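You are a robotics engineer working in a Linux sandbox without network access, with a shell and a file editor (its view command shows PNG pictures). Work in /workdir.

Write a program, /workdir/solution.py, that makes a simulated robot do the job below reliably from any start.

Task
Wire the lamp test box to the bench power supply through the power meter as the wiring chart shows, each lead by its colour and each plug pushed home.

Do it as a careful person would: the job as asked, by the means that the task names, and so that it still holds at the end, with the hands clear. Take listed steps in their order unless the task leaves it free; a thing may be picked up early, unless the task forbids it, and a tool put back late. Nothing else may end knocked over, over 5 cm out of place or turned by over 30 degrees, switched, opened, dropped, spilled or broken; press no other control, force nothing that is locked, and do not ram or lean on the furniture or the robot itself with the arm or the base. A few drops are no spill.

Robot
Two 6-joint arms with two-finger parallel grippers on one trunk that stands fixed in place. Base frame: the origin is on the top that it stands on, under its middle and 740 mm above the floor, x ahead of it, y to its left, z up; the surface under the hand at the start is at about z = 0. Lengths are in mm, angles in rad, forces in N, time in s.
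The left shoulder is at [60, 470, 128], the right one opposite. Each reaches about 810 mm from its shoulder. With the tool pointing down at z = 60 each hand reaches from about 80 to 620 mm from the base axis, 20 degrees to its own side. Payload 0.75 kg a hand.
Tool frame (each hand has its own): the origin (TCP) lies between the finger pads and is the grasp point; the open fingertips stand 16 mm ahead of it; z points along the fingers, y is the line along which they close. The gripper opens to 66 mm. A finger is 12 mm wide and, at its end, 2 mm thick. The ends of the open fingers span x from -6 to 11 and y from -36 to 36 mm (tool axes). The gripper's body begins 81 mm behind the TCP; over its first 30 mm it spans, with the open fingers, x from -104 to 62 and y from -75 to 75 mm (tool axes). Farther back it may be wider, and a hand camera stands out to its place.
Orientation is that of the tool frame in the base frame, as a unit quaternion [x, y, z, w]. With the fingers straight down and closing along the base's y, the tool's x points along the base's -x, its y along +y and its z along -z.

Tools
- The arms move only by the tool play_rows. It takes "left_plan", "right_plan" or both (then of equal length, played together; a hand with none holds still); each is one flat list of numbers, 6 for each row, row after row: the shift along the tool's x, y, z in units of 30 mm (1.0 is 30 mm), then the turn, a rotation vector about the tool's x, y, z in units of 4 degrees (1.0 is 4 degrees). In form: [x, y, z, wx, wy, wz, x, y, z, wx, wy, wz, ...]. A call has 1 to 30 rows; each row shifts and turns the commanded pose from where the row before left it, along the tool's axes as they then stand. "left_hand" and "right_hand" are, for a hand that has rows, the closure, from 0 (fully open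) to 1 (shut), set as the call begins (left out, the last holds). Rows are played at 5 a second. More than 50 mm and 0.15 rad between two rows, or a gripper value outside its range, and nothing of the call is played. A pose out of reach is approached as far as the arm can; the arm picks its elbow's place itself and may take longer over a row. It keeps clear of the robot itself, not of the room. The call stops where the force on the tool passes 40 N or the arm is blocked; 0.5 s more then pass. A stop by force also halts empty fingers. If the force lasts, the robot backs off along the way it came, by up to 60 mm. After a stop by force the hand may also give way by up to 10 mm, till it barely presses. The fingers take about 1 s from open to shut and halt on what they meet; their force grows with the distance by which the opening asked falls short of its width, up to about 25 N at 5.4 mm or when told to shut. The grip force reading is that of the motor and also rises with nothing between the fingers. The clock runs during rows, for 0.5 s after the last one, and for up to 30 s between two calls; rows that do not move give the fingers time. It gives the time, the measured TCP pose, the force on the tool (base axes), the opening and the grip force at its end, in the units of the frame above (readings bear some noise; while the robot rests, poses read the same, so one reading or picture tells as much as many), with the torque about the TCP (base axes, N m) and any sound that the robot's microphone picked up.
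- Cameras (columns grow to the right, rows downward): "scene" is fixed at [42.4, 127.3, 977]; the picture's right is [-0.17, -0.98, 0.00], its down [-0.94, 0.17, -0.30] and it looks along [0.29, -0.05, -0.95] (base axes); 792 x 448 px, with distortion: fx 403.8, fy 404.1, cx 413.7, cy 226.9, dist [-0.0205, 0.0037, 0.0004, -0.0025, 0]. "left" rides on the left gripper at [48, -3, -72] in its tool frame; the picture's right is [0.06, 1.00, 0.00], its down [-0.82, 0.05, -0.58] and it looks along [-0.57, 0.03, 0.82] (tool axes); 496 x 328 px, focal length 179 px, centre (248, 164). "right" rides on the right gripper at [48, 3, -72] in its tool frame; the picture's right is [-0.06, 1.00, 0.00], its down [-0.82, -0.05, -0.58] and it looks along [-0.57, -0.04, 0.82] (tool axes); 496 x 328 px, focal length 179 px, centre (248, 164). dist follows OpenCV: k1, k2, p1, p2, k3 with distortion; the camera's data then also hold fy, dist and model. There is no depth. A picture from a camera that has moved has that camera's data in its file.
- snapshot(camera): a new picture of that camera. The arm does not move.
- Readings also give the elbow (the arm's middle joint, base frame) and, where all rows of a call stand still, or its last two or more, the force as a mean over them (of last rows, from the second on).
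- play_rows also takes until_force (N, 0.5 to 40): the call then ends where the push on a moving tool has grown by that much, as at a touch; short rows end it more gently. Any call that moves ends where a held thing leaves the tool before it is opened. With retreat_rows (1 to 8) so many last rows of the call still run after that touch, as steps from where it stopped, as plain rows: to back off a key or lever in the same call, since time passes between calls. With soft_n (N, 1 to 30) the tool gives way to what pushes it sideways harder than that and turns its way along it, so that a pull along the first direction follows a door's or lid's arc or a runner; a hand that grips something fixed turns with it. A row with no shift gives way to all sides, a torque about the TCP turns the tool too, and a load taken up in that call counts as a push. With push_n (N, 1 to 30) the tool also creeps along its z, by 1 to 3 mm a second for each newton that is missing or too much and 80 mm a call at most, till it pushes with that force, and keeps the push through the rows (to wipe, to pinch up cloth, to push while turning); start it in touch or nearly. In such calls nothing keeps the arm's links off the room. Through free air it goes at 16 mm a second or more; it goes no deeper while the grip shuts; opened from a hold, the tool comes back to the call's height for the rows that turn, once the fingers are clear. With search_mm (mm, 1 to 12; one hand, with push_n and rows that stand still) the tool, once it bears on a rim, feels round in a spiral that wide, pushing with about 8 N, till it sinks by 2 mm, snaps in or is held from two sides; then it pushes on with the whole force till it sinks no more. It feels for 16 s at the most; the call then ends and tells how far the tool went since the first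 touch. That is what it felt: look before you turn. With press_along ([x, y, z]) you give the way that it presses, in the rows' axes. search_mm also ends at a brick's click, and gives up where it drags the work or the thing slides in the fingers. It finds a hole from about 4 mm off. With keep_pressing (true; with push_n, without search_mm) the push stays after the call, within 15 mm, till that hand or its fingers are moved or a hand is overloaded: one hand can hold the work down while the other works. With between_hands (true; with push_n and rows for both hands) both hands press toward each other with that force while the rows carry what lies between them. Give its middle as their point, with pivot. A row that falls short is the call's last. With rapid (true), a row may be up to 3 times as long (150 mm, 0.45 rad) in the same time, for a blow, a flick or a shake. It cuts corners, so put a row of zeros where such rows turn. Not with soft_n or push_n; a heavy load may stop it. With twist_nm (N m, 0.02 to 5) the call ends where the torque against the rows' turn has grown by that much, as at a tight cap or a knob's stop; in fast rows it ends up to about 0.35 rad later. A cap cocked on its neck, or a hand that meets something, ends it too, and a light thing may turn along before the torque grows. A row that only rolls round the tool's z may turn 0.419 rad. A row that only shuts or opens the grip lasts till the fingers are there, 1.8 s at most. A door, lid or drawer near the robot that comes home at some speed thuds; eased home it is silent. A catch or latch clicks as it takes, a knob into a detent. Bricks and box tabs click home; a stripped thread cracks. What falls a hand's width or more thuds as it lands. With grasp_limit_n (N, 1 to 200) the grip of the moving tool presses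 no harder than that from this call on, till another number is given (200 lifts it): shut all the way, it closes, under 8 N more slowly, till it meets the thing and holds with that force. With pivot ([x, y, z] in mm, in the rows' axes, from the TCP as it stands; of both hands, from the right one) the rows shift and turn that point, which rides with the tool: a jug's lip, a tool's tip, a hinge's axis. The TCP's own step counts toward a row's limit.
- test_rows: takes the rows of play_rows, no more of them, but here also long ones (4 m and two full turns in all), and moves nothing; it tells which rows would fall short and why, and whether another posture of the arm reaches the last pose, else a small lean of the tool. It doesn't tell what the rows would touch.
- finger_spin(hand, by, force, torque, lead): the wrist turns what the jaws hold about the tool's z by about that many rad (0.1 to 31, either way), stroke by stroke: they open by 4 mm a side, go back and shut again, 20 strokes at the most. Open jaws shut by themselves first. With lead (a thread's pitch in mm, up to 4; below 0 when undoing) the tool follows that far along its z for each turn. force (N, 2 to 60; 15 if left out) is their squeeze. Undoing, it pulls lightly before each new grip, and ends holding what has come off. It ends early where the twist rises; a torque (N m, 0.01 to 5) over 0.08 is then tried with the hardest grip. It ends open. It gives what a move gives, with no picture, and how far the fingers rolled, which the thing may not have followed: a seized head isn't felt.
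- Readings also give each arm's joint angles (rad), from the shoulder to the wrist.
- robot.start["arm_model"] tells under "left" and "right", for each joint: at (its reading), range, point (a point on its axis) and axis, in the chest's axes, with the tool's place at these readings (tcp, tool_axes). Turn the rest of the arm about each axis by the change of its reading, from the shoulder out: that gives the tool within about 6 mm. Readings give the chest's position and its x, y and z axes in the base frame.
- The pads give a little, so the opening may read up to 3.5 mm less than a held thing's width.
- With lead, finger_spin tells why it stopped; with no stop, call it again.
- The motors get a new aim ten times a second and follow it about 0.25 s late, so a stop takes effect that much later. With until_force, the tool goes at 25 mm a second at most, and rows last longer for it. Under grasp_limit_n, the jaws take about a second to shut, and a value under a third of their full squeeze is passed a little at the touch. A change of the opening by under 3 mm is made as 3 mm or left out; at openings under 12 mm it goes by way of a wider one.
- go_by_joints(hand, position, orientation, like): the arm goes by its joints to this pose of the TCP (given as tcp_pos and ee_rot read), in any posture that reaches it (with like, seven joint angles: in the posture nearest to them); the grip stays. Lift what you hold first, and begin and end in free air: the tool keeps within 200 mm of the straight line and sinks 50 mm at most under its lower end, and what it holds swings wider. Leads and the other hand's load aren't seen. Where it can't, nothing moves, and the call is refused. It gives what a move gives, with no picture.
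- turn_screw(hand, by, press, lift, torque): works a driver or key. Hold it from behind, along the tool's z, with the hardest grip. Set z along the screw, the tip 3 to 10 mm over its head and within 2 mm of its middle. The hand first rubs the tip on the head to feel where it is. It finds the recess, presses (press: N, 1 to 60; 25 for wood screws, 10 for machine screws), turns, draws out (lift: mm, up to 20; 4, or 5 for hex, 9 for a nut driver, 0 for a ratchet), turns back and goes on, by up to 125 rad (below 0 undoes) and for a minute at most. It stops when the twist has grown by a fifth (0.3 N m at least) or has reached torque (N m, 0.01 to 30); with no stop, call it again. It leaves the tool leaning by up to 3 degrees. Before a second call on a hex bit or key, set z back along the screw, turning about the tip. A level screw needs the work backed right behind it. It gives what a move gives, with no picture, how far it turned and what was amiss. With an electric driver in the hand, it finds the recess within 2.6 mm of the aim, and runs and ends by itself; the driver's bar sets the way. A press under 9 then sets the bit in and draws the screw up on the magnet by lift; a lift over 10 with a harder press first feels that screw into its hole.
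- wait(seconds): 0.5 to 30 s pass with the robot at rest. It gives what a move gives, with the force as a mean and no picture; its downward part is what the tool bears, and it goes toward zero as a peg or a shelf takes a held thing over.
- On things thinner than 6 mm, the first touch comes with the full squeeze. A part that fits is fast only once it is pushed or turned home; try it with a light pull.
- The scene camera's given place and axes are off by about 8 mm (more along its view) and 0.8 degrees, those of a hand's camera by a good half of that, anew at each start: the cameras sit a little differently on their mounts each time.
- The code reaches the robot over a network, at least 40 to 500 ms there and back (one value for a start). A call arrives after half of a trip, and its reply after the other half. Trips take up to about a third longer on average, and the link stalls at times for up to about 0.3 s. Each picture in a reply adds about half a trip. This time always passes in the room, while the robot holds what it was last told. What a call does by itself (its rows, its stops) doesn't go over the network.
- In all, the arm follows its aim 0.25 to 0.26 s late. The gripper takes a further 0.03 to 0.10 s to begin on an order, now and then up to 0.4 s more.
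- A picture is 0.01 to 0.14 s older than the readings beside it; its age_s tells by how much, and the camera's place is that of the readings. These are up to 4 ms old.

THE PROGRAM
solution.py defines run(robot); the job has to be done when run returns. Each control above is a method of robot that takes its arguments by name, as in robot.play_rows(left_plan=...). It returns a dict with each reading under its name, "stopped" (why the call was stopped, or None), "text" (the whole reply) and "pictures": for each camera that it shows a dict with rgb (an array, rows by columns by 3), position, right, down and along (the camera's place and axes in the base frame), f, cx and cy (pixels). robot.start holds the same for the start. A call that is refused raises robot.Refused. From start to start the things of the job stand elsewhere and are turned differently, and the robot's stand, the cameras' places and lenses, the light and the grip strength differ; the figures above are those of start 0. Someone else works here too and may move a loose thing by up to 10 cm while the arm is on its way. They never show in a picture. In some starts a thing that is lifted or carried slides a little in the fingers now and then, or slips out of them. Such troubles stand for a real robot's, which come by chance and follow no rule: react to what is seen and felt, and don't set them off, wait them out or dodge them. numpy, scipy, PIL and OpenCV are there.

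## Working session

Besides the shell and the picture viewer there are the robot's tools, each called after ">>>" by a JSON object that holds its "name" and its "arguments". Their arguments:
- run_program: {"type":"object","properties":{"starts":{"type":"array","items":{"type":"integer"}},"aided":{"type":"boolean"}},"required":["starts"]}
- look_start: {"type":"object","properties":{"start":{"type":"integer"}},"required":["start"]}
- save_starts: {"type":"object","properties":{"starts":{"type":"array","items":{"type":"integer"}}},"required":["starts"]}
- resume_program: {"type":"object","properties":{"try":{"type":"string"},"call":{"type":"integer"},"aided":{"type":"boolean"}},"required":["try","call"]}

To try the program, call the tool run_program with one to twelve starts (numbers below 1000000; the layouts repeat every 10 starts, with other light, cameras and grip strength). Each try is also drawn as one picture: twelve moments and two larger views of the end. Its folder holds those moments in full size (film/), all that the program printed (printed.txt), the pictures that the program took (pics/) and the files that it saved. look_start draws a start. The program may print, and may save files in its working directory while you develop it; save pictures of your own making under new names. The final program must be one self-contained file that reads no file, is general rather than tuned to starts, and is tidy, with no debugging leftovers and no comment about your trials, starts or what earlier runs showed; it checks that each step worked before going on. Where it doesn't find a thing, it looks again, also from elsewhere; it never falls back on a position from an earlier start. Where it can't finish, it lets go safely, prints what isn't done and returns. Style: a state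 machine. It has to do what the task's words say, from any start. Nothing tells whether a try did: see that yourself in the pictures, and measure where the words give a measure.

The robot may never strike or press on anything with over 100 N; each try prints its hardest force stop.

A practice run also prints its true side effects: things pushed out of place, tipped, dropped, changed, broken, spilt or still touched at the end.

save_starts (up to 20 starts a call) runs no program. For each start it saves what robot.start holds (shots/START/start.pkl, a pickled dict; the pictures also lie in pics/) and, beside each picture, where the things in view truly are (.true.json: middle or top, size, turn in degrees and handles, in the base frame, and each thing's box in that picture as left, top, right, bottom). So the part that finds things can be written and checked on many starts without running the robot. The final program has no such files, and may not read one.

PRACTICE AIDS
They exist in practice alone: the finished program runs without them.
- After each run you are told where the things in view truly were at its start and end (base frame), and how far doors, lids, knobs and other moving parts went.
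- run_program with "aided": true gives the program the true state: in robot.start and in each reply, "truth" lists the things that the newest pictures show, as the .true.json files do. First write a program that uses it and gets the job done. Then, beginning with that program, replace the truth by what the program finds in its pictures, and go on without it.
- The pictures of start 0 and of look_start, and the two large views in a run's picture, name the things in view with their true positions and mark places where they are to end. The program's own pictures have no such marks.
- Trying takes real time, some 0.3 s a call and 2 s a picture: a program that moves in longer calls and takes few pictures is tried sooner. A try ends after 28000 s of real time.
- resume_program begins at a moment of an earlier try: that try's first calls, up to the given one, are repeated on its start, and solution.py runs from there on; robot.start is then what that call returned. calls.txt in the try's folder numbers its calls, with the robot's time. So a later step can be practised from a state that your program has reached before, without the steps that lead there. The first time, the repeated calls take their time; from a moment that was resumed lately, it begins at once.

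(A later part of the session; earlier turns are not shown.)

```bash
cd /workdir && cat src/c_arm.py src/e_robot.py
```

```text
# -------------------------------------------------------------------------------------- arms

UPPER_ARM, ELBOW_BEND, FOREARM, WRIST_TO_TCP = np.hypot(300, 60), np.arctan2(60, 300), 300.0, 199.8
JOINT_LOW = np.array([-3.0, -1.75, 0.52, -2.9, 0.25, -2.95])
JOINT_HIGH = np.array([3.0, 1.17, 2.75, 2.9, 2.12, 2.95])
STIFFNESS = np.array([72.0, 260.0, 250.0, 60.0, 160.0, 40.0])  # of the joints' servos, N m / rad
STICTION = np.array([3.0, 7.0, 7.0, 1.5, 1.5, 3.0]) / 1000  # how far a joint stops short of its aim
SLACK = np.array([12.0, 26.0, 24.0, 22.0, 18.0, 20.0]) / 1000  # the most that a free joint rests off its aim
TRUNK = np.array([(40, 0, height, 25) for height in range(20, 420, 30)], float)  # as balls (x, y, z, radius)


def stance(position, heading, tilt, lean=0.0):
    """A pose of the tool: its place, and the three angles of tool_axes."""
    return np.r_[position, heading, tilt, lean]


def raised(pose, height):
    return pose + [0, 0, height, 0, 0, 0]


def turned_about(pose, pivot, heading, tilt):
    """A pose whose heading and tilt are changed by turning about a point."""
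    angles = pose[3:] + [heading, tilt, 0]
    return stance(pivot + tool_axes(*angles) @ tool_axes(*pose[3:]).T @ (pose[:3] - pivot), *angles)


def hand_balls(opening):
    """The hand as balls (x, y, z, radius) in tool axes; the first six are its fingertips."""
    half = opening / 2
    balls = [(x, side * (half + 1), 14, 2) for x in (-1, 2.5, 6) for side in (-1, 1)]
    for side in (-1, 1):
        for z, thick, width in ((2, 4, 8), (-12, 7, 12), (-27, 10, 17), (-44, 13, 23), (-64, 13, 25)):
            balls += [(1 + x * max(width - thick, 0), side * (half + thick + 1), z, thick + 1) for x in (-1, 1)]
    balls += [(x, y, -94, 16) for x in (-24, 14) for y in (-63, -38, -13, 13, 38, 63)]
    balls += [(48, 0, -80, 17), (-52, 0, -122, 26), (-10, 0, -130, 38), (0, 0, -170, 46), (0, 0, -210, 48)]
    balls += [(-84, y, z, 22) for y in (-11, 11) for z in (-100, -120)]
    return np.array(balls, float)


def block_distance(points, box, low, high):
    local = (points - box.foot) @ rot_z(box.heading)
    beyond = np.maximum(np.array(low) - local, local - np.array(high))
    return np.linalg.norm(beyond.clip(0), axis=-1) + beyond.max(-1).clip(None, 0)


def box_distance(points, box):
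    width, depth, height = BOX_SIZE[box.name]
    distance = block_distance(points, box, (0, -width / 2, -50), (depth, width / 2, height))
    if box.name == 'supply':
        knobs = block_distance(points, box, (-13, -55, 63), (0, -31, 117))
        distance = np.minimum(distance, knobs)
    return distance


def ball_gap(first, second):
    return (np.linalg.norm(first[:, None, :3] - second[:, :3], axis=-1) - first[:, None, 3] - second[:, 3]).min()


class Arm:
    """One arm. Joint angles are as the motors read them; poses are where the tool truly is."""

    def __init__(self, name, reading):
        self.name = name
        self.side = 1 if name == 'left' else -1
        self.shoulder = np.array([60.0, 470.0 * self.side, 128.0])
        self.offsets = np.zeros(6)
        self.read(reading)
        picture = reading['pictures'][name]
        axes = Rotation.from_quat(reading[name + '_ee_rot']).as_matrix()
        given = axes.T @ np.column_stack([picture['right'], picture['down'], picture['along']])
        self.mount = axes.T @ (np.array(picture['position']) - reading[name + '_tcp_pos'])
        self.mount_axes = Rotation.from_matrix(given).as_matrix()
        self.mount_known = False
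        self.mount_turn = np.zeros(3)
        self.aim, self.lag, self.way = self.joints.copy(), np.zeros(6), np.zeros(6)
        self.closure = 0.0

    def read(self, reading):
        self.joints = np.delete(np.array(reading[self.name + '_joint angles'], float), 2)
        self.opening = float(reading[self.name + '_width'])
        self.force = np.array(reading.get(self.name + '_mean force', reading[self.name + '_force']), float)

    def let_go(self):
        """The robot has given up its aim, and holds the arm where it stands."""
        self.aim, self.lag, self.way = self.joints.copy(), np.zeros(6), np.zeros(6)

    def chain(self, angles):
        """The tool's place and axes, the elbow, the wrist, and the joints' axes."""
        way = -self.side
        waist = rot_z(way * angles[0])
        elbow = self.shoulder + UPPER_ARM * waist @ rot_y(angles[1] + ELBOW_BEND) @ UP
        forearm = waist @ rot_y(angles[1] + angles[2])
        wrist = elbow + FOREARM * forearm[:, 2]
        rolled = forearm @ rot_z(way * angles[3])
        axes = rolled @ rot_y(angles[4]) @ rot_z(way * angles[5])
        pivots = np.array([way * UP, waist[:, 1], waist[:, 1], way * forearm[:, 2], rolled[:, 1], way * axes[:, 2]])
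        return wrist + WRIST_TO_TCP * axes[:, 2], axes, elbow, wrist, pivots

    def tool(self, joints=None):
        return self.chain((self.joints if joints is None else joints) + self.offsets)[:2]

    def pose(self):
        position, axes = self.tool()
        best = Rotation.from_matrix(axes @ rot_y(np.pi).T).as_euler('ZXY')
        return stance(position, best[0], -best[2], best[1])

    def camera(self, joints):
        position, axes = self.tool(joints)
        return position + axes @ self.mount, axes @ self.mount_axes @ turn(self.mount_turn)

    def joints_for(self, pose):
        """The joint angles of a pose; None if it is out of reach."""
        way, axes = -self.side, tool_axes(*pose[3:])
        wrist = pose[:3] - WRIST_TO_TCP * axes[:, 2] - self.shoulder
        cosine = (wrist @ wrist - UPPER_ARM ** 2 - FOREARM ** 2) / (2 * UPPER_ARM * FOREARM)
        if abs(cosine) >= 1:
            return None
        bend, azimuth = np.arccos(cosine), heading_of(wrist)
        upper = np.arctan2(np.hypot(*wrist[:2]), wrist[2]) - np.arctan2(FOREARM * np.sin(bend), UPPER_ARM + FOREARM * cosine)
        hand = (rot_z(azimuth) @ rot_y(upper + bend)).T @ axes
        return np.array([way * azimuth, upper - ELBOW_BEND, bend + ELBOW_BEND, way * np.arctan2(hand[1, 2], hand[0, 2]),
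                         np.arccos(hand[2, 2]), way * np.arctan2(hand[2, 1], -hand[2, 0])]) - self.offsets

    def room(self, pose):
        """How far a pose keeps from the joints' limits (below 0: out of reach)."""
        joints = self.joints_for(pose)
        return -1.0 if joints is None else min((joints - JOINT_LOW).min(), (JOINT_HIGH - joints).min())

    def bracing(self, joints, force, point):
        """How far the aims must lead the joints for the soft servos to put a force on a point."""
        _, _, elbow, wrist, pivots = self.chain(joints + self.offsets)
        origins = np.array([self.shoulder, self.shoulder, elbow, wrist, wrist, wrist])
        return np.cross(pivots, point - origins) @ force / 1000 / STIFFNESS

    def rows(self, aims):
        """The plan that carries the commanded pose from the present aim through these."""
        poses = [self.chain(aim)[:2] for aim in [self.aim, *aims]]
        rows = [np.r_[axes.T @ (goal - position) / 30, turn_between(axes, goal_axes) / (4 * DEG)]
                for (position, axes), (goal, goal_axes) in zip(poses, poses[1:])]
        return {self.name + '_plan': np.concatenate(rows).tolist()}

    def balls(self, joints, opening):
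        """The hand and the forearm as balls (x, y, z, radius)."""
        position, axes, elbow, wrist, _ = self.chain(joints + self.offsets)
        hand = hand_balls(opening)
        hand[:, :3] = position + hand[:, :3] @ axes.T
        forearm = np.linspace(wrist, elbow, 7)[1:]
        return np.vstack([hand, np.column_stack([forearm, np.full(6, 42.0)])])

    def line(self, start, end, step):
        """Joint angles along a straight move, short enough for one row each; None if out of reach."""
        start, end = start.copy(), end.copy()
        for pose in (start, end):
            outward = heading_of(pose[:3] - WRIST_TO_TCP * tool_axes(*pose[3:])[:, 2] - self.shoulder)
            pose[3] = outward + wrap(pose[3] - outward)
        change = end - start
        count = int(np.ceil(max(np.linalg.norm(change[:3]) / step, np.linalg.norm(change[3:]) / min(0.11, step / 200), 1)))
        path = [self.joints_for(start + change * k / count) for k in range(count + 1)]
        if any(joints is None for joints in path) or np.abs(np.diff(path, axis=0)[:, [0, 3, 5]]).max() > 0.5:
            return None
        inside = (np.array(path[1:]) > JOINT_LOW - 0.05) & (np.array(path[1:]) < JOINT_HIGH + 0.05)
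        return path[1:] if inside[len(inside) // 4:].all() else None

# ------------------------------------------------------------------------------------ motion

class Trouble(Exception):
    """A step did not work out."""


class Body:
    """The two arms and what they hear: plays moves, and keeps them clear of the boxes."""

    def __init__(self, robot):
        self.robot = robot
        self.left, self.right = Arm('left', robot.start), Arm('right', robot.start)
        self.boxes = {}
        self.sounds = []

    def other(self, arm):
        return self.right if arm is self.left else self.left

    def seated(self):
        """The plugs that are home, by their terminals."""
        return {(box.name, index): box.plug(index) for box in self.boxes.values() for index in box.filled}

    def look(self, arm):
        reply = self.robot.snapshot(camera=arm.name)
        self.listen(reply)
        picture = reply['pictures'][arm.name]
        view = View(picture, arm, arm.joints.copy(), arm.opening)
        dump(view, picture)  #D
        return view

    def play(self, arm, aims, still=1, closure=None, **options):
        """Play joint aims as rows. Gives why the robot stopped, or None."""
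        steps, last = [], arm.aim
        for aim in aims:
            (start, start_axes), (end, end_axes) = arm.chain(last)[:2], arm.chain(aim)[:2]
            size = max(np.linalg.norm(end - start) / 42, np.linalg.norm(turn_between(start_axes, end_axes)) / 0.13)
            steps += list(np.linspace(last, aim, int(size) + 2)[1:])
            last = aim
        steps += [last] * still
        if closure is not None:
            arm.closure = options[arm.name + '_hand'] = closure
        for first in range(0, len(steps), 30):
            part = [arm.aim] + steps[first:first + 30]
            reply = self.robot.play_rows(**arm.rows(part[1:]), **options)
            arm.aim = part[-1]
            self.take(reply)
            trace(arm, reply)  #D
            if reply['stopped']:
                reached = np.argmin([np.abs(aim - arm.lag - arm.joints).max() for aim in part])
                arm.aim = part[reached]
                if 'now the measured' in reply['text']:
                    self.left.let_go()
                    self.right.let_go()
                return reply['stopped']
            short = re.search(r'out of reach.*?row (\d+)', reply['text'])
            if short:
                arm.aim = part[min(int(short[1]), len(part)) - 1]
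                return 'a pose is out of reach'
        return None

    def can_play(self, arm, aims):
        """Whether the robot, which keeps its arms apart by its own rule, would follow these aims."""
        return 'fall short' not in self.robot.test_rows(**arm.rows(aims))['text']

    def take(self, reply):
        self.left.read(reply)
        self.right.read(reply)
        self.listen(reply)

    def listen(self, reply):
        self.sounds += [line for line in reply['text'].splitlines() if 'heard' in line]

    def heard(self, sound):
        """How often a sound has been heard so far."""
        return sum(line.count(sound) for line in self.sounds)

    def follow(self, arm, path, free=True, **options):
        """Move along joint angles, leading each joint by what its friction holds it back."""
        aims, last = [], arm.joints
        for joints in path:
            way = np.where(np.abs(joints - last) > 0.0011, np.sign(joints - last), arm.way)
            arm.lag, arm.way = arm.lag + (way - arm.way) * STICTION, way
            last = np.where(np.abs(joints - last) > 0.0011, joints, last)
            aims.append(joints + arm.lag)
        before = arm.joints  #D
        stopped = self.play(arm, aims, **options)
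        log('           moved', ((path[-1] - before) * 1000).round().astype(int), 'miss', ((arm.joints - path[-1]) * 1000).round().astype(int), (arm.tool()[0] - arm.tool(path[-1])[0]).round(1), 'q', arm.joints.round(2))  #D
        if free and not stopped:
            arm.lag = (arm.aim - arm.joints).clip(-SLACK, SLACK)
            arm.aim = arm.joints + arm.lag
        return stopped

    def go(self, arm, pose, step=12.0, **options):
        path = arm.line(arm.pose(), pose, step)
        if path is None:
            raise Trouble(f'the {arm.name} hand cannot reach its place')
        return self.follow(arm, path, **options)

    def rise(self, arm, height):
        """Lift the hand: straight up if the arm can, else from the shoulder."""
        if height > 2:
            pose = arm.pose()
            self.follow(arm, arm.line(pose, raised(pose, height), 12.0) or [arm.joints - [0, height / 400, 0, 0, 0, 0]])

    def creep(self, arm, path):
        """Follow a path row by row. Gives whether the hand got through; where it is held back, as by a
        hanging lead, it goes back a little."""
        passed = [arm.joints]
        for joints in path:
            goal = arm.tool(joints)[0]
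            way = goal - arm.tool(passed[-1])[0]
            self.follow(arm, [joints], free=False)
            log('held back', round((goal - arm.tool()[0])[:2] @ way[:2] / (np.linalg.norm(way) + 0.1), 1))  #D
            if (goal - arm.tool()[0])[:2] @ way[:2] > 5.5 * (np.linalg.norm(way) + 0.1):
                log('NOTE caught')  #D
                self.follow(arm, passed[:-7:-1], free=False)
                return False
            passed.append(joints)
        return True

    def drag(self, arm, way, length, height):
        """Draw what the hand holds over the bench, rising to a height. Gives whether it got all the way."""
        start, least = arm.pose(), min(2, self.gap(arm, arm.joints) - 0.5)
        poses = [start + np.r_[gone * way + min(gone / 2, height) * UP, 0, 0, 0] for gone in np.arange(6, length + 1, 6)]
        clear = list(itertools.takewhile(lambda pose: arm.room(pose) > 0 and self.gap(arm, arm.joints_for(pose)) > least, poses))
        return self.creep(arm, map(arm.joints_for, clear)) and len(clear) == len(poses)

    def settle(self, arm, pose, within):
        """Close in on a pose. Gives how far from it the tool rests."""
        for _ in range(2):
            if np.linalg.norm(arm.tool()[0] - pose[:3]) < within or self.go(arm, pose, until_force=18):
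                break
        return np.linalg.norm(arm.tool()[0] - pose[:3])

    def grip(self, arm, closure):
        return self.play(arm, [], still=2 + int(5 * abs(closure - arm.closure)), closure=closure)

    def lean_on(self, arm, joints, force, point, rows=1, **options):
        """Aim at joint angles with the lead that puts a force on a point."""
        aim = joints + arm.lag + arm.bracing(joints, force, point)
        return self.play(arm, np.linspace(arm.aim, aim, rows + 1)[1:], **options)

    def relax(self, arm, rows=4):
        """Take the push off an arm without moving it."""
        self.play(arm, np.linspace(arm.aim, arm.joints + arm.lag / 2, rows + 1)[1:], still=0)

    def gap(self, arm, joints, opening=None, alone=False):
        """The least gap between the arm and the bench (which the fingertips may touch), the boxes,
        the trunk, the seated plugs and, unless it is taken to be alone, the other arm."""
        balls, other = arm.balls(joints, arm.opening if opening is None else opening), self.other(arm)
        gaps = [(balls[6:, 2] - balls[6:, 3]).min() + 6, ball_gap(balls, TRUNK)]
        gaps += [(box_distance(balls[:, :3], box) - balls[:, 3]).min() for box in self.boxes.values()]
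        gaps += [ball_gap(balls, plug.balls()) for plug in self.seated().values()]
        if not alone:
            gaps.append(ball_gap(balls, other.balls(other.joints, other.opening)) - 8)
        return min(gaps)

    def route(self, arm, goal, step, grip=None):
        """Joint angles of the shortest clear way to a pose: straight, or up, across and down."""
        start, goal_joints = arm.pose(), arm.joints_for(goal)
        if goal_joints is None:
            return None
        need = min(8.0, self.gap(arm, arm.joints) - 1, self.gap(arm, goal_joints) - 1)
        lowest = min(start[2], goal[2], 70.0) - 2
        choices = []
        for height in (75, 105, 135, 170, 210):
            ends = [raised(pose, max(height - pose[2], 0)) for pose in (start, goal)]
            choices.append(ends)
            for back, tilt in ((40, 10), (90, 0)):
                middle = (ends[0] + ends[1]) / 2
                outward = heading_of(middle[:3] - arm.shoulder)
                heading = outward + (wrap(start[3] - outward) + wrap(goal[3] - outward)) / 2
                choices.append([ends[0], stance(middle[:3] - [back, 0, 0], heading, tilt * DEG), ends[1]])
        for vias in choices:
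            corners = [start] + [via for via in vias if np.abs(via - start).max() > 1 and np.abs(via - goal).max() > 1] + [goal]
            legs = [arm.line(first, second, step) for first, second in zip(corners, corners[1:])]
            if any(leg is None for leg in legs):
                continue
            path = [joints for leg in legs for joints in leg]
            between = [(first + second) / 2 for first, second in zip(path, path[1:])]
            if all(self.passes(arm, joints, need, lowest, grip) for joints in path + between):
                return path
        return None

    def passes(self, arm, joints, need, lowest, grip):
        position, axes = arm.tool(joints)
        if grip and min(box_distance(grip.plug(position, axes).tip, box) for box in self.boxes.values()) < 8:
            return False
        return position[2] > lowest and self.gap(arm, joints) > need

    def travel(self, arm, goal, grip=None, **options):
        path = self.route(arm, goal, 22.0 if grip else 36.0, grip)
        if path is None:
            raise Trouble(f'the {arm.name} hand finds no clear way')
        stopped = self.follow(arm, path, still=2, **options)
        if stopped:
            raise Trouble(f'the {arm.name} hand was stopped on its way: {stopped}')

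    def park(self, arm):
        place = stance([270, 400 * arm.side, 215], -0.25 * arm.side, 0.0)
        if np.linalg.norm(arm.tool()[0] - place[:3]) > 25:
            self.travel(arm, place)
```

```bash
cd /workdir && cat src/d_scene.py
```

```text
# ------------------------------------------------------------------- putting pictures together

def sight_collar(view, box, index):
    """The pixel of an empty socket's middle; None if it doesn't show well near where it should."""
    if view.scale_at(box.socket(index)) < 0.5:
        return None
    centre, quality = fit_collar(view, box.socket(index), box.heading)
    plain = quality > 3.0 and collar_score(view, centre, box.heading, BOX_SOCKETS[box.name][index][1]) > 0.5
    return view.project(centre) if plain else None


def socket_sightings(view, box):
    """(view, box name, socket, pixel) for each socket of a box that shows well."""
    pixels = [sight_collar(view, box, index) for index in range(len(BOX_SOCKETS[box.name]))]
    return [(view, box.name, index, pixel) for index, pixel in enumerate(pixels) if pixel is not None]


def socket_marks(view, box):
    """For each socket that shows, its place and the plug that stands in it (None: it is empty)."""
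    marks = {}
    for index in range(len(BOX_SOCKETS[box.name])):
        plug = fit_seated_plug(view, box, index) if index in box.filled else None
        if plug and plug.match > 0.52 and np.linalg.norm(plug.middle - box.plug(index).middle) < 14:
            marks[index] = plug.middle + SEATED_NOSE * plug.axis, plug
        elif (pixel := sight_collar(view, box, index)) is not None:
            marks[index] = view.on_level(pixel, SOCKET_HEIGHT), None
    return marks


def fit_box(view, guess):
    """The box laid over its sockets in a picture, and their marks; None if too few show near the guess."""
    def box_at(values):
        return replace(guess, foot=guess.foot + [values[0], values[1], 0], heading=guess.heading + values[2] * DEG)

    def offset(box, index):
        place, plug = marks[index]
        return ((place - box.socket(index)) @ rot_z(box.heading))[:2] * [0.2 if plug and index in box.ajar else 1, 1]

    def misfit(values):
        box = box_at(values)
        errors = [offset(box, index) / (1.5 if plug else 0.7) for index, (_, plug) in marks.items()]
        turns = [wrap(heading_of(plug.axis) - box.heading) / (2 * DEG) for _, plug in marks.values() if plug]
        return np.concatenate(errors + [turns, values / [40, 40, turning]])

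    values = np.zeros(3)
    for _ in range(3):
        marks = socket_marks(view, box_at(values))
        if not marks:
            return None
        for turning in (1.0, 20.0):
            values = solve(misfit, values, np.full(3, 0.02), 8, robust=2.0)
            if np.abs(misfit(values)).max() < 2.2:
                break
    box = box_at(values)
    agreeing = sum(np.linalg.norm(offset(box, index)) < 3.5 for index in marks)
    log('fit_box', box.name, len(marks), agreeing, values.round(1), np.abs(misfit(values)).max().round(1))  #D
    enough = agreeing > len(BOX_SOCKETS[box.name]) / 2 or (agreeing > 0 and np.linalg.norm(values) < 5)
    return (box, marks) if enough else None


def calibrate(arms, boxes, sockets, marks):
    """Fit the joints' offsets, the cameras' tilt and the boxes' places to all sightings.
    marks holds, for each plug seen more than once, its (view, pixel) pairs."""
    names = list(boxes)
    views = {sighting[0] for sighting in sockets} | {view for mark in marks for view, _ in mark}
    spread = np.tile([0.8, 0.9, 0.9, 2.2, 1.7, 1.7, 0.4, 0.4, 0.4], len(arms))
    start = [np.r_[arm.offsets, arm.mount_turn] / DEG for arm in arms]
    start += [np.r_[boxes[name].foot[:2], boxes[name].heading / DEG] for name in names]

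    def misfit(values):
        for arm, part in zip(arms, values[:len(spread)].reshape(-1, 9) * DEG):
            arm.offsets, arm.mount_turn = part[:6], part[6:]
        for name, (x, y, heading) in zip(names, values[len(spread):].reshape(-1, 3)):
            boxes[name] = Box(name, np.array([x, y, 0.0]), heading * DEG)
        for view in views:
            view.place()
        errors = [view.project(boxes[name].socket(index)) - pixel for view, name, index, pixel in sockets]
        for mark in marks:
            spots = [view.on_level(pixel, PLUG_RADIUS) for view, pixel in mark]
            spot = np.average(spots, 0, [view.scale_at(spot) ** 2 for (view, _), spot in zip(mark, spots)])
            errors += [0.7 * (view.project(spot) - pixel) for view, pixel in mark]
        return np.concatenate(errors + [0.7 * values[:len(spread)] / spread])

    values = np.concatenate(start)
    for robust in (6.0, 1.5):
        values = solve(misfit, values, np.full(len(values), 0.01), 8, robust)
    return float(np.median(np.abs(misfit(values))))


def group_plugs(found):
    """Sort (view, plug) pairs into groups that show the same plug, the nearest view first."""
    groups = []
    for view, plug in sorted(found, key=lambda pair: -pair[1].clearness):
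        for group in groups:
            first = group[0][1]
            if first.colour == plug.colour and np.linalg.norm(first.middle - plug.middle) < 13:
                group.append((view, plug))
                break
        else:
            groups.append([(view, plug)])
    return groups


def chart_colours(view, meter):
    """The colour of the wire at each terminal of the chart behind the meter; None if it is not plain."""
    lefts, heights = np.arange(300, -301, -1.0), np.arange(330, 190, -1.0)[:, None]
    sheet = np.stack(np.broadcast_arrays(meter.foot[0] + 176 + heights / 3, meter.foot[1] + lefts, heights), -1)
    shown = np.isfinite(view.at(view.share['red'], sheet))
    if shown.mean() < 0.3:
        return None
    flat = np.nan_to_num(view.at(view.balanced, sheet)) * shown[..., None]
    flat = flat / np.percentile(flat[shown], 85, axis=0).astype(np.float32)
    radius = np.hypot(*np.mgrid[-10:11, -10:11])
    disc, ring = radius < 4, np.abs(radius - 8.5) < 1
    spots = cv2.filter2D(flat.min(2), -1, ring / ring.sum() - disc / disc.sum())
    spots *= cv2.erode(shown.astype(np.uint8), np.ones((15, 15)))
    best, dots = 0.15, None
    for scale in np.arange(0.88, 1.13, 0.01):
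        for slope in np.arange(-0.06, 0.061, 0.015):
            shifts = np.rint(np.outer(CHART_DOTS, [slope, scale])).astype(int)
            layers = np.array([np.roll(spots, -shift, (0, 1)) for shift in shifts])
            scores = (layers.min(0) + layers.mean(0) / 4)[12:-12, 180:-180]
            if scores.max() > best:
                best, dots = scores.max(), shifts + np.unravel_index(scores.argmax(), scores.shape) + (12, 180)
    if dots is None:
        return None
    inks = 1 - cv2.GaussianBlur(flat, (0, 0), 1.5)[dots[:, 0], dots[:, 1]]
    order = [max(CHART_INKS, key=lambda colour: unit(np.array(CHART_INKS[colour])) @ ink) for ink in inks]
    log('chart', round(best, 2), dots[0], *order)  #D
    return order if all(order.count(colour) == 2 for colour in COLOURS) else None


def cable_share(view, plug, along, across, colour):
    """The share of some spots around a lying plug that show a lead of this colour."""
    spots = plug.points(*along)[:, None] + np.outer(across, np.cross(UP, plug.axis))
    return float((np.nan_to_num(view.at(view.share[colour], spots)) > 0.6).mean())


def clutter(view, plug):
    """How much of each lead lies where the fingers must go, or across the plug."""
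    shares = {colour: cable_share(view, plug, range(-15, 8), (-14, -12, -10, 10, 12, 14), colour) for colour in COLOURS}
    for colour in set(COLOURS) - {plug.colour}:
        shares[colour] += cable_share(view, plug, range(-15, 12), (-3, 0, 3), colour)
        shares[colour] += 0.5 * min(cable_share(view, plug, range(12, 29), (across,), colour) for across in (-6, 6))
    return shares


def finger_places(view, plug):
    """How far to the left and to the right of a plug's axis a fingertip finds bare bench. Where
    something touches the plug, the fingertip is to go into the seam."""
    places = []
    for side in (1, -1):
        taken = (across for across in np.arange(8.0, 19.0) if
                 sum(cable_share(view, plug, range(-10, 7, 2), (side * across,), colour) for colour in COLOURS) > 0.3)
        places.append((PLUG_RADIUS + next(taken, 19.0)) / 2)
    return places


def on_map(image, points):
    """The values of a map of the bench at some points; 0 beyond its rim."""
    return np.nan_to_num(sample(image.astype(np.float32), (points - BENCH[0, 0])[..., 1::-1] / BENCH_STEP))


class Bench:
    """Where the leads lie: their loose plugs, and a map of each colour."""

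    def __init__(self, body):
        self.body = body
        self.loose = {colour: [] for colour in COLOURS}
        self.cables = {colour: np.zeros(BENCH.shape[:2], bool) for colour in COLOURS}
        self.ranges = np.full(BENCH.shape[:2], np.inf)  # from how far each point of the map was seen

    def open_ground(self):
        """The part of the map that lies in front of the boxes or beside them, and off the arms' feet."""
        ground = np.all([np.linalg.norm((BENCH - arm.shoulder)[..., :2], axis=-1) > 125 for arm in (self.body.left, self.body.right)], 0)
        for box in self.body.boxes.values():
            width, depth, _ = BOX_SIZE[box.name]
            ground &= block_distance(BENCH, box, (0, -width / 2, -50), (depth + 200, width / 2, 50)) > 1
        return ground

    def shown(self, view):
        near = np.linalg.norm(BENCH - view.position, axis=-1) < min(420, 2.6 * view.position[2])
        return near & self.open_ground() & np.isfinite(view.at(view.share['red'], BENCH))

    def plugs_in(self, view, colours=COLOURS):
        """The loose plugs in a picture."""
        shown, seated = self.shown(view), self.body.seated().values()
        plugs = [plug for colour in colours for plug in find_plugs(view, colour, shown)
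                 if all(np.linalg.norm(np.cross(unit(plug.middle - view.position), home.middle - view.position)) > 18
                        for home in seated if colour in (home.colour, 'black'))]
        for plug in plugs:
            plug.clearness, plug.clutter = view.scale_at(plug.middle) * plug.match ** 2, clutter(view, plug)
        return plugs

    def note(self, view, plugs):
        """Bring the map and the lists of plugs up to date with a picture."""
        ranges = np.linalg.norm(BENCH - view.position, axis=-1)
        nearer = self.shown(view) & (ranges < self.ranges)
        self.ranges[nearer] = ranges[nearer]
        for colour in COLOURS:
            self.cables[colour][nearer] = view.at(view.share[colour], BENCH)[nearer] > 0.45
            still_there = [plug for plug in self.loose[colour] if not view.at(view.share[colour], plug.points(-8, 0, 8)).max() < 0.3]
            known = [(view, plug) for plug in plugs + still_there if plug.colour == colour]
            self.loose[colour] = [group[0][1] for group in group_plugs(known)]

    def forget(self, colour):
        """Look for a lead afresh, and let new sightings of the others count for more than the old ones."""
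        self.loose[colour] = []
        self.cables[colour][:] = False
        self.ranges[:] = np.inf
        for plug in itertools.chain(*self.loose.values()):
            plug.clearness /= 2

    def cable_of(self, plug):
        """Points along the cable behind a loose plug, CABLE_STEP apart, from the arc that fits the map best."""
        ridge = np.maximum(self.cables[plug.colour], 0.4 * np.any(list(self.cables.values()), 0))
        lengths = np.arange(0, 90, CABLE_STEP)
        shift, kink, bend, twist = (grid.reshape(-1, 1) for grid in np.meshgrid(
            np.arange(-4, 5, 2), np.arange(-24, 25, 4), np.arange(-1, 1.01, 0.1), np.arange(-0.012, 0.013, 0.004)))
        headings = heading_of(plug.axis) + (kink + bend * lengths + twist * lengths ** 2) * DEG
        arcs = plug.points(PLUG_TAIL) + shift[..., None] * np.cross(UP, plug.axis) - CABLE_STEP * np.cumsum(level(headings), 1)
        found = on_map(cv2.GaussianBlur(ridge, (0, 0), 1), arcs)
        best = found.mean(1).argmax()
        gaps = np.convolve(np.r_[found[best], 0, 0, 0], np.ones(3), 'valid') < 0.4
        return arcs[best, :gaps.argmax()]

    def crowding(self, spot):
        """The share of the ground on either side of a place on a cable that any lead takes up."""
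        beside = spot.points(*range(-8, 9, 2))[:, None] + np.outer([-14, -12, -10, -8, -6, 6, 8, 10, 12, 14], np.cross(UP, spot.axis))
        return on_map(np.any(list(self.cables.values()), 0), beside).mean()

    def clearance(self, colour, points):
        """How far points lie from the other leads, the boxes and the map's rim."""
        taken = ~self.open_ground() | np.any([self.cables[other] for other in COLOURS if other != colour], 0)
        distance = BENCH_STEP * cv2.distanceTransform((~taken).astype(np.uint8), cv2.DIST_L2, 3)
        return on_map(distance, points)


@dataclass
class Grip:
    """A plug in the fingers: its middle in tool axes, and the tilt and swing that make it level."""
    colour: str
    middle: np.ndarray
    tilt: float
    swing: float = 0.0

    @classmethod
    def usual(cls, colour, tilt=GRIP_TILT):
        frame = tool_axes(0, tilt)
        return cls(colour, np.array([GRIP_BACK, 0, (frame @ FINGERTIP)[2] + PLUG_RADIUS]) @ frame, tilt)

    def plug(self, position, axes):
        axis = tool_axes(0, self.tilt).T @ level(self.swing)
        return Plug(self.colour, position + axes @ self.middle, axes @ axis)

    def stance_for(self, tip, heading, lean):
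        """The tool's pose that lays the plug level along a heading, its tip on a point."""
        angles = heading - self.swing * np.cos(lean), self.tilt + self.swing * np.sin(lean), lean
        return stance(tip - self.plug(np.zeros(3), tool_axes(*angles)).tip, *angles)


def fit_grip(view, grip, spread, hidden=None):
    """How the plug lies in the fingers now, and how plainly that shows.
    It may have slid (along, across, up), pitched between the pads or swung."""
    tool = view.arm.tool(view.joints)
    frame = tool_axes(0, grip.tilt)
    pivot = grip.middle + (PAD_MIDDLE - grip.middle) @ frame[0] * frame[0]

    def grip_at(values):
        tilt = grip.tilt + values[3] * DEG
        middle = pivot + (frame @ (grip.middle - pivot) + values[:3]) @ tool_axes(0, tilt)
        return Grip(grip.colour, middle, tilt, grip.swing + values[4] * DEG)

    trials = [np.array([along, 0, 0, pitch, 0]) * spread for along in (0, -2, 2) for pitch in np.linspace(-2.5, 2.5, 15)]
    values, quality = fit_ends(view, lambda values: grip_at(values).plug(*tool), spread, trials, trials[:15:7], hidden)
    return grip_at(values), quality


def fit_along(view, plug):
    """A lying plug, placed more exactly along its axis: shadows draw the fit of its silhouette off."""
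    def plug_at(values):
        return replace(plug, middle=plug.middle + values[0] * plug.axis + values[1] * np.cross(UP, plug.axis) + values[2] * UP)

    trials = [np.array([along, 0.0, 0.0]) for along in (-3, 0, 3, 6)]
    values, quality = fit_ends(view, plug_at, np.array([5.0, 1.0, 1.0]), trials, trials)
    return plug_at([np.clip(values[0], -3, 7), 0, 0]) if quality > 3 else plug


def fit_ends(view, plug_at, spread, trials, extremes, hidden=None):
    """The numbers for which a plug's nose and boot best fit a picture, and their contrast over the misfit.
    The search begins at the best of some trials, judged on the pixels that their extremes span."""
    free = cv2.erode(view.free.astype(np.uint8), np.ones((3, 3))) > 0

    def windows_for(cases):
        found = []
        for cones in PLUG_ENDS:
            outline = [view.project(cone_points(plug_at(values), cone)) for values in cases for cone in cones]
            pixels = pixels_near(np.vstack(outline), 4, view.light.shape)
            pixels = pixels[free[pixels[:, 1], pixels[:, 0]]]
            found.append(pixels[~hidden(pixels)] if hidden else pixels)
        return [pixels for pixels in found if len(pixels) > 60]

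    def misfit(values):
        errors = [shading_misfit(view, plug_at(values), pixels)[0].ravel() / 0.2 for pixels in windows]
        return np.concatenate(errors + [np.tile(values / spread / 5, 25)])

    windows = windows_for(extremes)
    values = min(trials, key=lambda values: np.log1p((misfit(values) / 0.5) ** 2).sum())
    for _ in range(2):
        windows = windows_for([values])
        values = solve(misfit, values, np.full(len(spread), 0.02), 8, robust=0.5)
    return values, min((shading_misfit(view, plug_at(values), pixels)[1] for pixels in windows), default=0.0)


def shading_misfit(view, plug, pixels):
    """What is left of some pixels when the plug's shell, its pin and the ground get one shade each,
    and the contrast between shell and ground over that."""
    shell, pin = plug_silhouette(view, plug, pixels, 0.9)
    slope, ground = (pixels - pixels.mean(0)) / 10, 1 - shell - pin
    terms = np.column_stack([shell, ground, pin, shell[:, None] * slope, ground[:, None] * slope])
    shades, weighted = np.sqrt(view.balanced[pixels[:, 1], pixels[:, 0]]), terms.T
    for _ in range(2):
        colours = np.linalg.solve(weighted @ terms + np.diag([0.01] * 3 + [2.0] * 4), weighted @ shades)
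        errors = terms @ colours - shades
        weighted = terms.T / (1 + (errors ** 2).sum(1) / 0.01)
    return errors, np.linalg.norm(colours[0] - colours[1]) / np.sqrt(3 * np.mean(errors ** 2))
```

```bash
cd /workdir && sed -n 1,400p src/f_job.py
```

```text
# --------------------------------------------------------------------------------------- job

TERMINALS = [(name, index) for name, sockets in BOX_SOCKETS.items() for index in range(len(sockets))]
OPEN, NARROW, SNUG, SHUT = 0.0, 0.65, 0.77, 1.0  # closures: to look, to straddle a plug, to touch down, to hold
LAMP_TOP, HOLD_FORCE = 88.0, 26.0
PIN_LENGTH = PLUG_TIP - PLUG_FRONT
SETBACKS_PER_LEAD, SETBACKS_IN_ALL = 8, 30
PUSH_FORCE, PUSHES = 15.0, ((0, 2.5), (2, 3.5), (4, 3.5))  # for each push the force added, and the degrees of rocking
HELD_DEPTH = 11.0  # a pin that is farther in stays there when it is let go
AWKWARD = 5.0  # a plug that is more awkward to take than this is first laid down anew
HOPELESS = 6.0  # and one that is still so awkward at any tilt is pulled out by its cable
TUG_LENGTH = 90.0

# Looks over the bench: x, y, z, then heading, tilt and lean in degrees.
SURVEY = {'left': [(330, 330, 190, 0, 0, 0), (310, 270, 120, 0, 25, 8), (290, 210, 125, -35, 22, 10),
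                   (230, 240, 185, -30, 0, 0), (335, 160, 190, 0, 0, 0), (300, 120, 125, 35, 25, 0),
                   (300, 90, 115, 0, 35, 0), (230, 60, 180, 0, 0, -10), (303, 0, 115, 0, 28, -15)],
          'right': [(335, -130, 190, 0, 0, 0), (300, -140, 115, 0, 30, 0), (295, -100, 125, 35, 25, 0),
                    (230, -30, 180, 0, 0, 0), (290, -50, 125, -30, 25, 0), (300, 10, 115, 0, 28, 15),
                    (330, -40, 165, 10, 8, 15)]}
SURVEY_SHIFTS = ((0, 0, 0), (-50, -70, 20), (-50, 70, 20))  # for a first, a second and a third round
# Looks at the chart: back from the meter, height, then heading and tilt in degrees.
CHART_LOOKS = ((130, 160, -6, 35), (110, 200, -6, 40), (160, 170, -12, 40), (90, 190, 0, 35),
               (160, 170, 6, 40), (130, 170, -18, 35), (130, 170, 14, 35), (190, 190, 0, 45))
# Looks at a box: back from it, to its left, and height.
BOX_LOOKS = ((85, 0, 128), (130, 0, 150), (130, 60, 150), (130, -60, 150), (190, 0, 160), (60, 0, 170))


def in_degrees(pose):
    return np.array(pose, float) * [1, 1, 1, DEG, DEG, DEG]


def left_first(plugs):
    """A lead's loose plugs, the left one first as seen along their pins."""
    way = sum(plug.axis for plug in plugs)
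    return sorted(plugs, key=lambda plug: -np.cross(way, plug.middle)[2])


@dataclass
class Move:
    """A plug to be taken by an arm, either for a socket or to be laid down on a berth.
    Where the cable is taken instead, plug and berth are places of the cable."""
    arm: Arm
    plug: Plug
    tilt: float
    lean: float
    cost: float
    terminal: tuple = None
    berth: Plug = None

    def repeats(self, other):
        alike = self.arm is other.arm and self.tilt == other.tilt
        return alike and np.linalg.norm(self.plug.middle - other.plug.middle) < 12


class Job:
    """The state machine. Each state is a method that gives the next state."""

    def __init__(self, robot):
        self.body = Body(robot)
        self.boxes = self.body.boxes
        self.bench = Bench(self.body)
        self.wiring = {}  # terminal -> colour that the chart asks for
        self.colour = self.move = self.landing = self.grip = None
        self.waiting = None  # the lead for which this one is moved out of the way
        self.berths, self.berthed = [], None  # where this lead's plugs are yet to be laid, and the one laid last
        self.shifts = dict.fromkeys(COLOURS, 0)  # how often each lead has been laid down anew
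        self.tugs = dict.fromkeys(COLOURS, 0)  # and how often it has been pulled by its cable
        self.socket = self.doubt = self.lean = None  # the socket aimed at, its covariance, the hand's lean there
        self.misses = self.snaps = self.pops = 0
        self.hold = None  # the free hand's joint angles and its fingertips' place on the lamp box
        self.barred = []  # the hand's angles in the holds that left the other hand no way
        self.hooked = self.laying = False
        self.failed = []  # the moves that went wrong
        self.setbacks = dict.fromkeys((None, *COLOURS), 0)

    def run(self):
        state = self.survey
        while state:
            mark(self, state)  #D
            try:
                state = state()
            except (Trouble, self.body.robot.Refused) as trouble:
                print(f'{state.__name__}: {trouble}')
                log('TROUBLE', state.__name__, trouble)  #D
                self.setbacks[self.colour] += 1
                state = self.recover if sum(self.setbacks.values()) < SETBACKS_IN_ALL + 6 else None
        missing = self.open_terminals() + self.ajar_terminals() if self.wiring else TERMINALS
        print(f'not done: no plug is home in {missing}' if missing else 'all eight plugs are home')

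    # Finding out where things are

    def look_around(self, arm):
        """One hand's pictures of the bench, from high up first; they also tell where its camera sits."""
        body, views = self.body, []
        body.park(body.other(arm))
        for pose in SURVEY[arm.name]:
            pose = in_degrees(pose) + np.r_[SURVEY_SHIFTS[self.setbacks[None] % 3], 0, 0, 0]
            if arm.room(pose) > -0.04 and body.gap(arm, arm.joints_for(pose), 66) > 0:
                body.travel(arm, pose, closure=OPEN)
                views.append(body.look(arm))
                for box in find_boxes(views[-1]):
                    self.boxes.setdefault(box.name, box)
        if not views:
            raise Trouble(f'the {arm.name} hand finds no place to look from')
        arm.mount, arm.mount_known = fit_mount(views), True
        log('mount', arm.name, arm.mount.round(1), len(views))  #D
        for view in views:
            view.place()
            view.paint()
        return views

    def survey(self):
        arms = self.body.right, self.body.left
        self.boxes.clear()
        views = [view for arm in arms for view in self.look_around(arm)]
        seen = [(view, box) for view in views for box in find_boxes(view)]
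        sockets = []
        for name in BOX_SIZE:
            own = [(view, box) for view, box in seen if box.name == name]
            if not own:
                raise Trouble(f'the {name} was not found')
            middle = min((box for _, box in own), key=lambda box: sum(np.linalg.norm(box.foot - b.foot) for _, b in own))
            self.boxes[name] = middle
            sockets += [s for view, box in own if np.linalg.norm(box.foot - middle.foot) < 45 for s in socket_sightings(view, box)]
        calibrate(arms, self.boxes, sockets, [])
        sockets = [sighting for view in views for box in self.boxes.values() for sighting in socket_sightings(view, box)]
        found = {view: self.bench.plugs_in(view) for view in views}
        groups = group_plugs([(view, plug) for view in views for plug in found[view]])
        marks = [[(view, view.project(plug.middle)) for view, plug in group] for group in groups if len(group) > 1]
        error = calibrate(arms, self.boxes, sockets, marks)
        log('calib2', len(sockets), [len(m) for m in marks], round(error, 2), *[(np.r_[a.offsets, a.mount_turn] / DEG).round(1) for a in arms], self.boxes)  #D
        if error > 2.0:
            raise Trouble('the pictures of the bench do not fit together')
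        for view in views:
            self.bench.note(view, found[view])
        return self.read_chart

    def read_chart(self):
        """Read the chart till two pictures agree."""
        meter, orders = self.boxes['meter'], []
        for back, height, heading, tilt in CHART_LOOKS:
            view = self.look_from(self.body.left, meter.point(-back, 0, height), heading * DEG, tilt)
            order = view and chart_colours(view, meter)
            if order and order in orders:
                self.wiring = dict(zip(TERMINALS, order))
                return self.next_lead
            orders.append(order)
        raise Trouble('the wiring chart could not be read')

    def open_terminals(self, colour=None):
        """The sockets that still want a plug, from left to right."""
        return [(name, index) for (name, index), wanted in self.wiring.items()
                if index not in self.boxes[name].filled and colour in (None, wanted)]

    def ajar_terminals(self):
        return [(box.name, index) for box in self.boxes.values() for index in box.ajar]

    def loose_plugs(self, colour):
        return left_first(self.bench.loose[colour][:len(self.open_terminals(colour))])

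    def look_from(self, arm, place, heading, tilt):
        """A picture with open fingers from a place, the hand leaning as far as it must; None if out of reach."""
        body = self.body
        body.park(body.other(arm))
        for lean in (0, 10, 20, 30):
            pose = stance(place, heading, tilt * DEG, -arm.side * lean * DEG)
            if arm.room(pose) > 0 and body.gap(arm, arm.joints_for(pose), 66) > 5:
                body.travel(arm, pose, closure=OPEN)
                return body.look(arm)
        return None

    def find_box(self, box, arm):
        """Look at a box's sockets, from farther and farther off till they are found. Notes its place,
        and gives its sockets' marks. A socket that has lost its plug is open again."""
        for back, left, height in BOX_LOOKS:
            view = self.look_from(arm, box.point(-back, left, height), box.heading, 25)
            if view is None:
                continue
            others = [replace(found, filled=box.filled, ajar=box.ajar) for found in find_boxes(view, self.body.seated()) if found.name == box.name]
            found, marks = next(filter(None, (fit_box(view, guess) for guess in [box] + others)), (None, {}))
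            if found:
                box.foot, box.heading = found.foot, found.heading
                for index, (_, plug) in marks.items():
                    if plug is None and index in box.filled:
                        print(f'the {box.filled.pop(index)} plug has come out of the {box.name}')
                        box.ajar.discard(index)
                return marks
        raise Trouble(f'the {box.name} was not found')

    def find_plugs(self):
        """Look over the bench, first where the lead is expected, till its loose plugs are seen."""
        body, colour = self.body, self.colour
        terminals, spots = self.open_terminals(colour), [plug.middle for plug in self.loose_plugs(colour)]
        expected = np.mean(spots, 0) if spots else self.boxes[terminals[0][0]].socket(terminals[0][1]) - [100, 0, 0]
        places = [np.array([x, y, 0.0]) for x in (345, 235, 135) for y in range(-260, 481, 120)]
        places.sort(key=lambda place: np.linalg.norm((place - expected) * [1.5, 1, 0]))
        self.bench.forget(colour)
        for place in [expected.clip([150, -260, 0], [350, 480, 0])] + places:
            arm = body.left if place[1] > (-10 if body.right.tool()[0][1] < -300 else 50) else body.right
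            view = self.look_from(arm, [max(place[0], 215), place[1], 150], 0, min(place[0] - 215, 0) / 4)
            if view:
                self.bench.note(view, self.bench.plugs_in(view))
                log('found', colour, [(p.middle[:2].round(), round(heading_of(p.axis) / DEG), round(p.match, 2), {c: round(v, 2) for c, v in p.clutter.items() if v > 0.01}) for p in self.bench.loose[colour]])  #D
            if len(self.bench.loose[colour]) >= len(terminals):
                break
        if not self.bench.loose[colour]:
            raise Trouble(f'no loose {colour} plug was found')
        return self.choose_shift if self.waiting or self.berths else self.choose_move

    # Planning

    def under_loop(self, colour, points):
        """How far points lie inside the outline that a lead will have when both its plugs are home."""
        ends = [self.boxes[name].plug(index) for (name, index), wanted in self.wiring.items() if wanted == colour]
        corners = np.vstack([ends[0].points(-25, -197), ends[1].points(-197, -25)])
        part = np.linspace(0, 1, 15)[:, None]
        curve = np.hstack([(1 - part) ** 3, 3 * part * (1 - part) ** 2, 3 * part ** 2 * (1 - part), part ** 3]) @ corners
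        outline = np.vstack([ends[0].tip, curve, ends[1].tip])
        return -outside_distance(outline[:, :2], points.reshape(-1, 3)[:, :2]).reshape(points.shape[:-1])

    def blockers(self, colour):
        """The leads that lie on this one's plugs, or that it would cover."""
        front = min(self.boxes[name].socket(index)[0] for (name, index), wanted in self.wiring.items() if wanted == colour)

        def blocks(other):
            cable = BENCH[self.bench.cables[other]]
            cable = cable[np.abs(cable[:, 0] - front + 70) < 50]
            if len(self.open_terminals(other)) == 2 and (self.under_loop(colour, cable) > 5).sum() > 60:
                return True
            covered = any(self.under_loop(colour, plug.points(-15, 5, 25)).max() > -4 for plug in self.loose_plugs(other))
            return covered or any(plug.clutter.get(other, 0) > 0.04 for plug in self.loose_plugs(colour))

        others = [other for other in COLOURS if other != colour and self.open_terminals(other)]
        return [other for other in others if self.shifts[other] < 2 and self.setbacks[other] < 4 and blocks(other)]

    def next_lead(self):
        """Finish a lead that is begun; else take the one for which least has to be moved out of the way."""
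        self.colour = self.move = self.socket = self.waiting = self.berthed = None
        self.berths = []
        if sum(self.setbacks.values()) >= SETBACKS_IN_ALL or self.setbacks[None] > 5:
            return self.clear_hands
        if not self.wiring:
            return self.survey
        for terminal in self.ajar_terminals():
            if self.setbacks[self.wiring[terminal]] < SETBACKS_PER_LEAD:
                self.colour = self.wiring[terminal]
                arm = min(self.pluggers(terminal).items(), key=lambda pair: pair[1])[0]
                self.move = Move(arm, self.boxes[terminal[0]].plug(terminal[1]), GRIP_TILT, 0.0, 0.0, terminal)
                return self.retake
        colours = [colour for colour in COLOURS if self.open_terminals(colour) and self.setbacks[colour] < SETBACKS_PER_LEAD]
        if not colours or self.body.heard('pop') > self.pops:
            return self.check_work

        def bother(colour):
            blockers = self.blockers(colour)
            nearness = np.mean([plug.middle[0] for plug in self.loose_plugs(colour)] or [0])
            clutter = sum(sum(plug.clutter.values()) for other in blockers for plug in self.loose_plugs(other))
            work = sum(len(self.open_terminals(other)) for other in blockers) + 25 * clutter - nearness / 100
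            return self.setbacks[colour] // 4, len(self.open_terminals(colour)), work

        log('bother', {colour: (round(bother(colour)[2], 1), *self.blockers(colour)) for colour in colours})  #D
        self.colour = min(colours, key=bother)
        return self.find_plugs

    def grasp_stance(self, plug, tilt, lean):
        """The pose in which the fingertips stand on the bench on either side of a plug's body."""
        heading = heading_of(plug.axis)
        axes = tool_axes(heading, tilt, lean)
        depth = (tool_axes(0, tilt) @ FINGERTIP)[2]
        above = -depth - PLUG_RADIUS + (0.5 + 7 * abs(np.sin(lean))) / np.cos(lean)
        return stance(plug.middle - GRIP_BACK * plug.axis + above * np.cross(axes[:, 1], -plug.axis), heading, tilt, lean)

    def grasp(self, arm, plug, tilt):
        """The least awkward way for an arm to take a plug with this tilt, or None."""
        moves = []
        for lean in np.arange(-36, 37, 4) * DEG:
            pose = self.grasp_stance(plug, tilt, lean)
            room, gap = self.leeway(arm, pose)
            if room > 0.02 and gap > 2:
                cost = (lean / (12 * DEG)) ** 2 + max(9 - gap, 0) ** 2 / 10 + 20 * max(0.15 - room, 0) + abs(tilt - GRIP_TILT) / (15 * DEG)
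                moves.append(Move(arm, plug, tilt, lean, cost))
        best = min(moves, key=lambda move: move.cost, default=None)
        return best and replace(best, cost=best.cost + 3 * sum(best.repeats(other) for other in self.failed))

    def grasps(self, plug, tilts):
        """All ways for either arm to take a plug with these tilts in degrees, the least awkward first."""
        moves = [self.grasp(arm, plug, tilt * DEG) for arm in (self.body.left, self.body.right) for tilt in tilts]
        return sorted(filter(None, moves), key=lambda move: move.cost)

    def leeway(self, arm, pose):
        """The room in the joints and the gap around the hand, from a pose on the bench upward."""
        room = min(arm.room(pose), arm.room(raised(pose, 55)))
        if room < 0:
            return room, 0.0
        return room, min(self.body.gap(arm, arm.joints_for(raised(pose, up)), 26, alone=True) for up in (0, 30))

    def plugging(self, arm, terminal, grip):
        """How awkward it is for an arm to plug a socket, and the best lean of the hand for it."""
        box = self.boxes[terminal[0]]
        socket, inward = box.socket(terminal[1]), level(box.heading)
        if box.name == 'lamp' and arm is self.body.left:
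            return np.inf, 0.0
        lever = abs(np.cross(socket - arm.shoulder, inward)[2])
        choices = [(np.inf, 0.0)]
        for lean in np.arange(-30, 36, 5) * DEG:
            home, start = (grip.stance_for(socket + depth * inward, box.heading, lean) for depth in (17, -32))
            room = min(arm.room(home), arm.room(raised(start, 25)))
            if room > 0.03:
                gap = self.body.gap(arm, arm.joints_for(home), 20, alone=True)
                wanted = 30 * DEG if box.name == 'lamp' else 0
                choices.append((4 * abs(lean - wanted) + 30 * max(0.25 - room, 0) + 0.8 * max(4 - gap, 0), lean))
        cost, lean = min(choices)
        return cost + max(lever - 440, 0) / 20, lean

    def pluggers(self, terminal):
        """The arms that can plug a socket, each with how much more awkwardly than the best."""
        efforts = {arm: self.plugging(arm, terminal, Grip.usual(self.colour))[0] for arm in (self.body.left, self.body.right)}
        return {arm: effort - min(efforts.values()) for arm, effort in efforts.items() if np.isfinite(effort)}

    def sweeping(self, terminal, axes, others, margin):
        """The risk that the springy lead sweeps its other plug to the panel when this socket is plugged first.
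        The lead's bend should lie on this socket's side, the other plug far back or toward its own socket."""
        box, side = self.boxes[terminal[0]], 1 if terminal == self.open_terminals(self.colour)[0] else -1
        offsets = (others - box.socket(terminal[1])) @ rot_z(box.heading) @ [1, 0.9 * side, 0]
        return 12 * np.maximum(side * axes[..., 1] - 0.2, 0) + 0.3 * np.maximum(offsets + margin, 0)

    def choose_move(self):
        blockers = self.blockers(self.colour)
        if blockers:
            self.colour, self.waiting = blockers[0], self.colour
            return self.find_plugs
        terminals, plugs = self.open_terminals(self.colour), self.loose_plugs(self.colour)
        moves = []
        for terminal in terminals:
            for (arm, effort), plug in itertools.product(self.pluggers(terminal).items(), plugs):
                drawback = 0.0
                if len(terminals) == 2:
                    other = next((other.middle for other in plugs if other is not plug), plug.middle - [40, 0, 0])
                    twisted = len(plugs) == 2 and plugs.index(plug) != terminals.index(terminal)
                    drawback = self.sweeping(terminal, plug.axis, other, 103) + 15 * twisted
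                move = self.grasp(arm, plug, GRIP_TILT)
                if move:
                    moves.append(replace(move, cost=move.cost + drawback + effort, terminal=terminal))
        self.move = move = min(moves, key=lambda move: move.cost, default=None)
        if move is None or (move.cost > AWKWARD and self.shifts[self.colour] < 4):
            log('awkward', move and (move.arm.name, round(move.lean / DEG), round(move.cost, 1)))  #D
            return self.choose_shift
        log('move', self.colour, move.arm.name, move.terminal, move.plug.middle.round(), 'tilt', round(move.tilt / DEG), 'lean', round(move.lean / DEG), 'cost', round(move.cost, 1))  #D
        return self.check_box

    def free_berths(self, plugs):
        """Places on the bench for one of a lead's plugs or for both side by side, the best first."""
        colour, terminals = self.colour, self.open_terminals(self.colour)
        sockets = np.array([self.boxes[name].socket(index) for name, index in terminals])
        xs, ys, headings = (grid.ravel() for grid in np.meshgrid(
            np.arange(150, 340, 12), sockets[:, 1].mean() + np.arange(-165, 166, 15), np.arange(-105, 106, 15) * DEG))
        axes = level(headings)
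        sides = np.array([22, -22] if len(plugs) == 2 else [0])
        middles = np.column_stack([xs, ys, 0 * xs + PLUG_RADIUS])[:, None] + sides[:, None] * np.cross(UP, axes)[:, None]

        def points(*along):
            return middles[:, :, None] + np.array(along)[:, None] * axes[:, None, None]

        bodies, cables = points(-20, 0, 15, 30), points(*range(-40, -65 * len(plugs), -12))
        costs = (24 - self.bench.clearance(colour, bodies)).clip(0).sum((1, 2)) / 8
        costs += (10 - self.bench.clearance(colour, cables)).clip(0).sum((1, 2)) / 25
        for other in set(COLOURS) - {colour}:
            weight = 0.3 if other == self.waiting or not self.open_terminals(other) else 0.01
            costs += weight * (25 + self.under_loop(other, bodies).max((1, 2))).clip(0)
        for plug in self.loose_plugs(colour):
            if plug not in plugs:
                costs += (38 - np.linalg.norm(bodies - plug.middle, axis=-1).min((1, 2))).clip(0)
        for plug in self.body.seated().values():
            if plug.colour == colour:
                span = np.linalg.norm(points(-25)[:, 0, 0] - plug.points(-25), axis=-1)
                aside = unit(sockets[0] - plug.middle)
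                costs += (span - 190).clip(0) / 5 + (70 - span).clip(0) / 10
                costs += (50 - (middles[:, 0] - plug.middle) @ aside).clip(0) / 12 + 3 * (0.5 - axes @ aside).clip(0)
        if len(terminals) == 2:
            costs += np.min([self.sweeping(terminal, axes, middles[:, index - 1], 135) for index, terminal in enumerate(terminals)], 0)
        shifts = np.linalg.norm(middles - [plug.middle for plug in plugs], axis=-1).mean(1)
        costs += shifts / 100 + (40 - shifts).clip(0) / 5 * bool(self.waiting)
        costs += np.abs(wrap(headings - heading_of(sum(plug.axis for plug in plugs)))) + np.abs(ys - sockets[:, 1].mean()) / 150
        takers = [[arm for arm, effort in self.pluggers(terminal).items() if effort < 2] for terminal in terminals]
        if len(plugs) < len(terminals):
            takers = [takers[0 if plugs[0].axis[1] < 0 else 1]]
        for best in np.argsort(costs)[:3000]:
            berths = [Plug(colour, middle, axes[best]) for middle in middles[best]]
            if all(any(self.at_ease(arm, self.grasp_stance(berth, GRIP_TILT, 0.0), 0.12) for arm in arms)
                   for berth, arms in zip(berths, takers)):
                yield berths

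    def at_ease(self, arm, pose, least_room, least_gap=9.0):
        room, gap = self.leeway(arm, pose)
        return room > least_room and gap > least_gap

    def laying_stance(self, arm, grip, berth):
        """A pose that lays a held plug on a berth, or None."""
```

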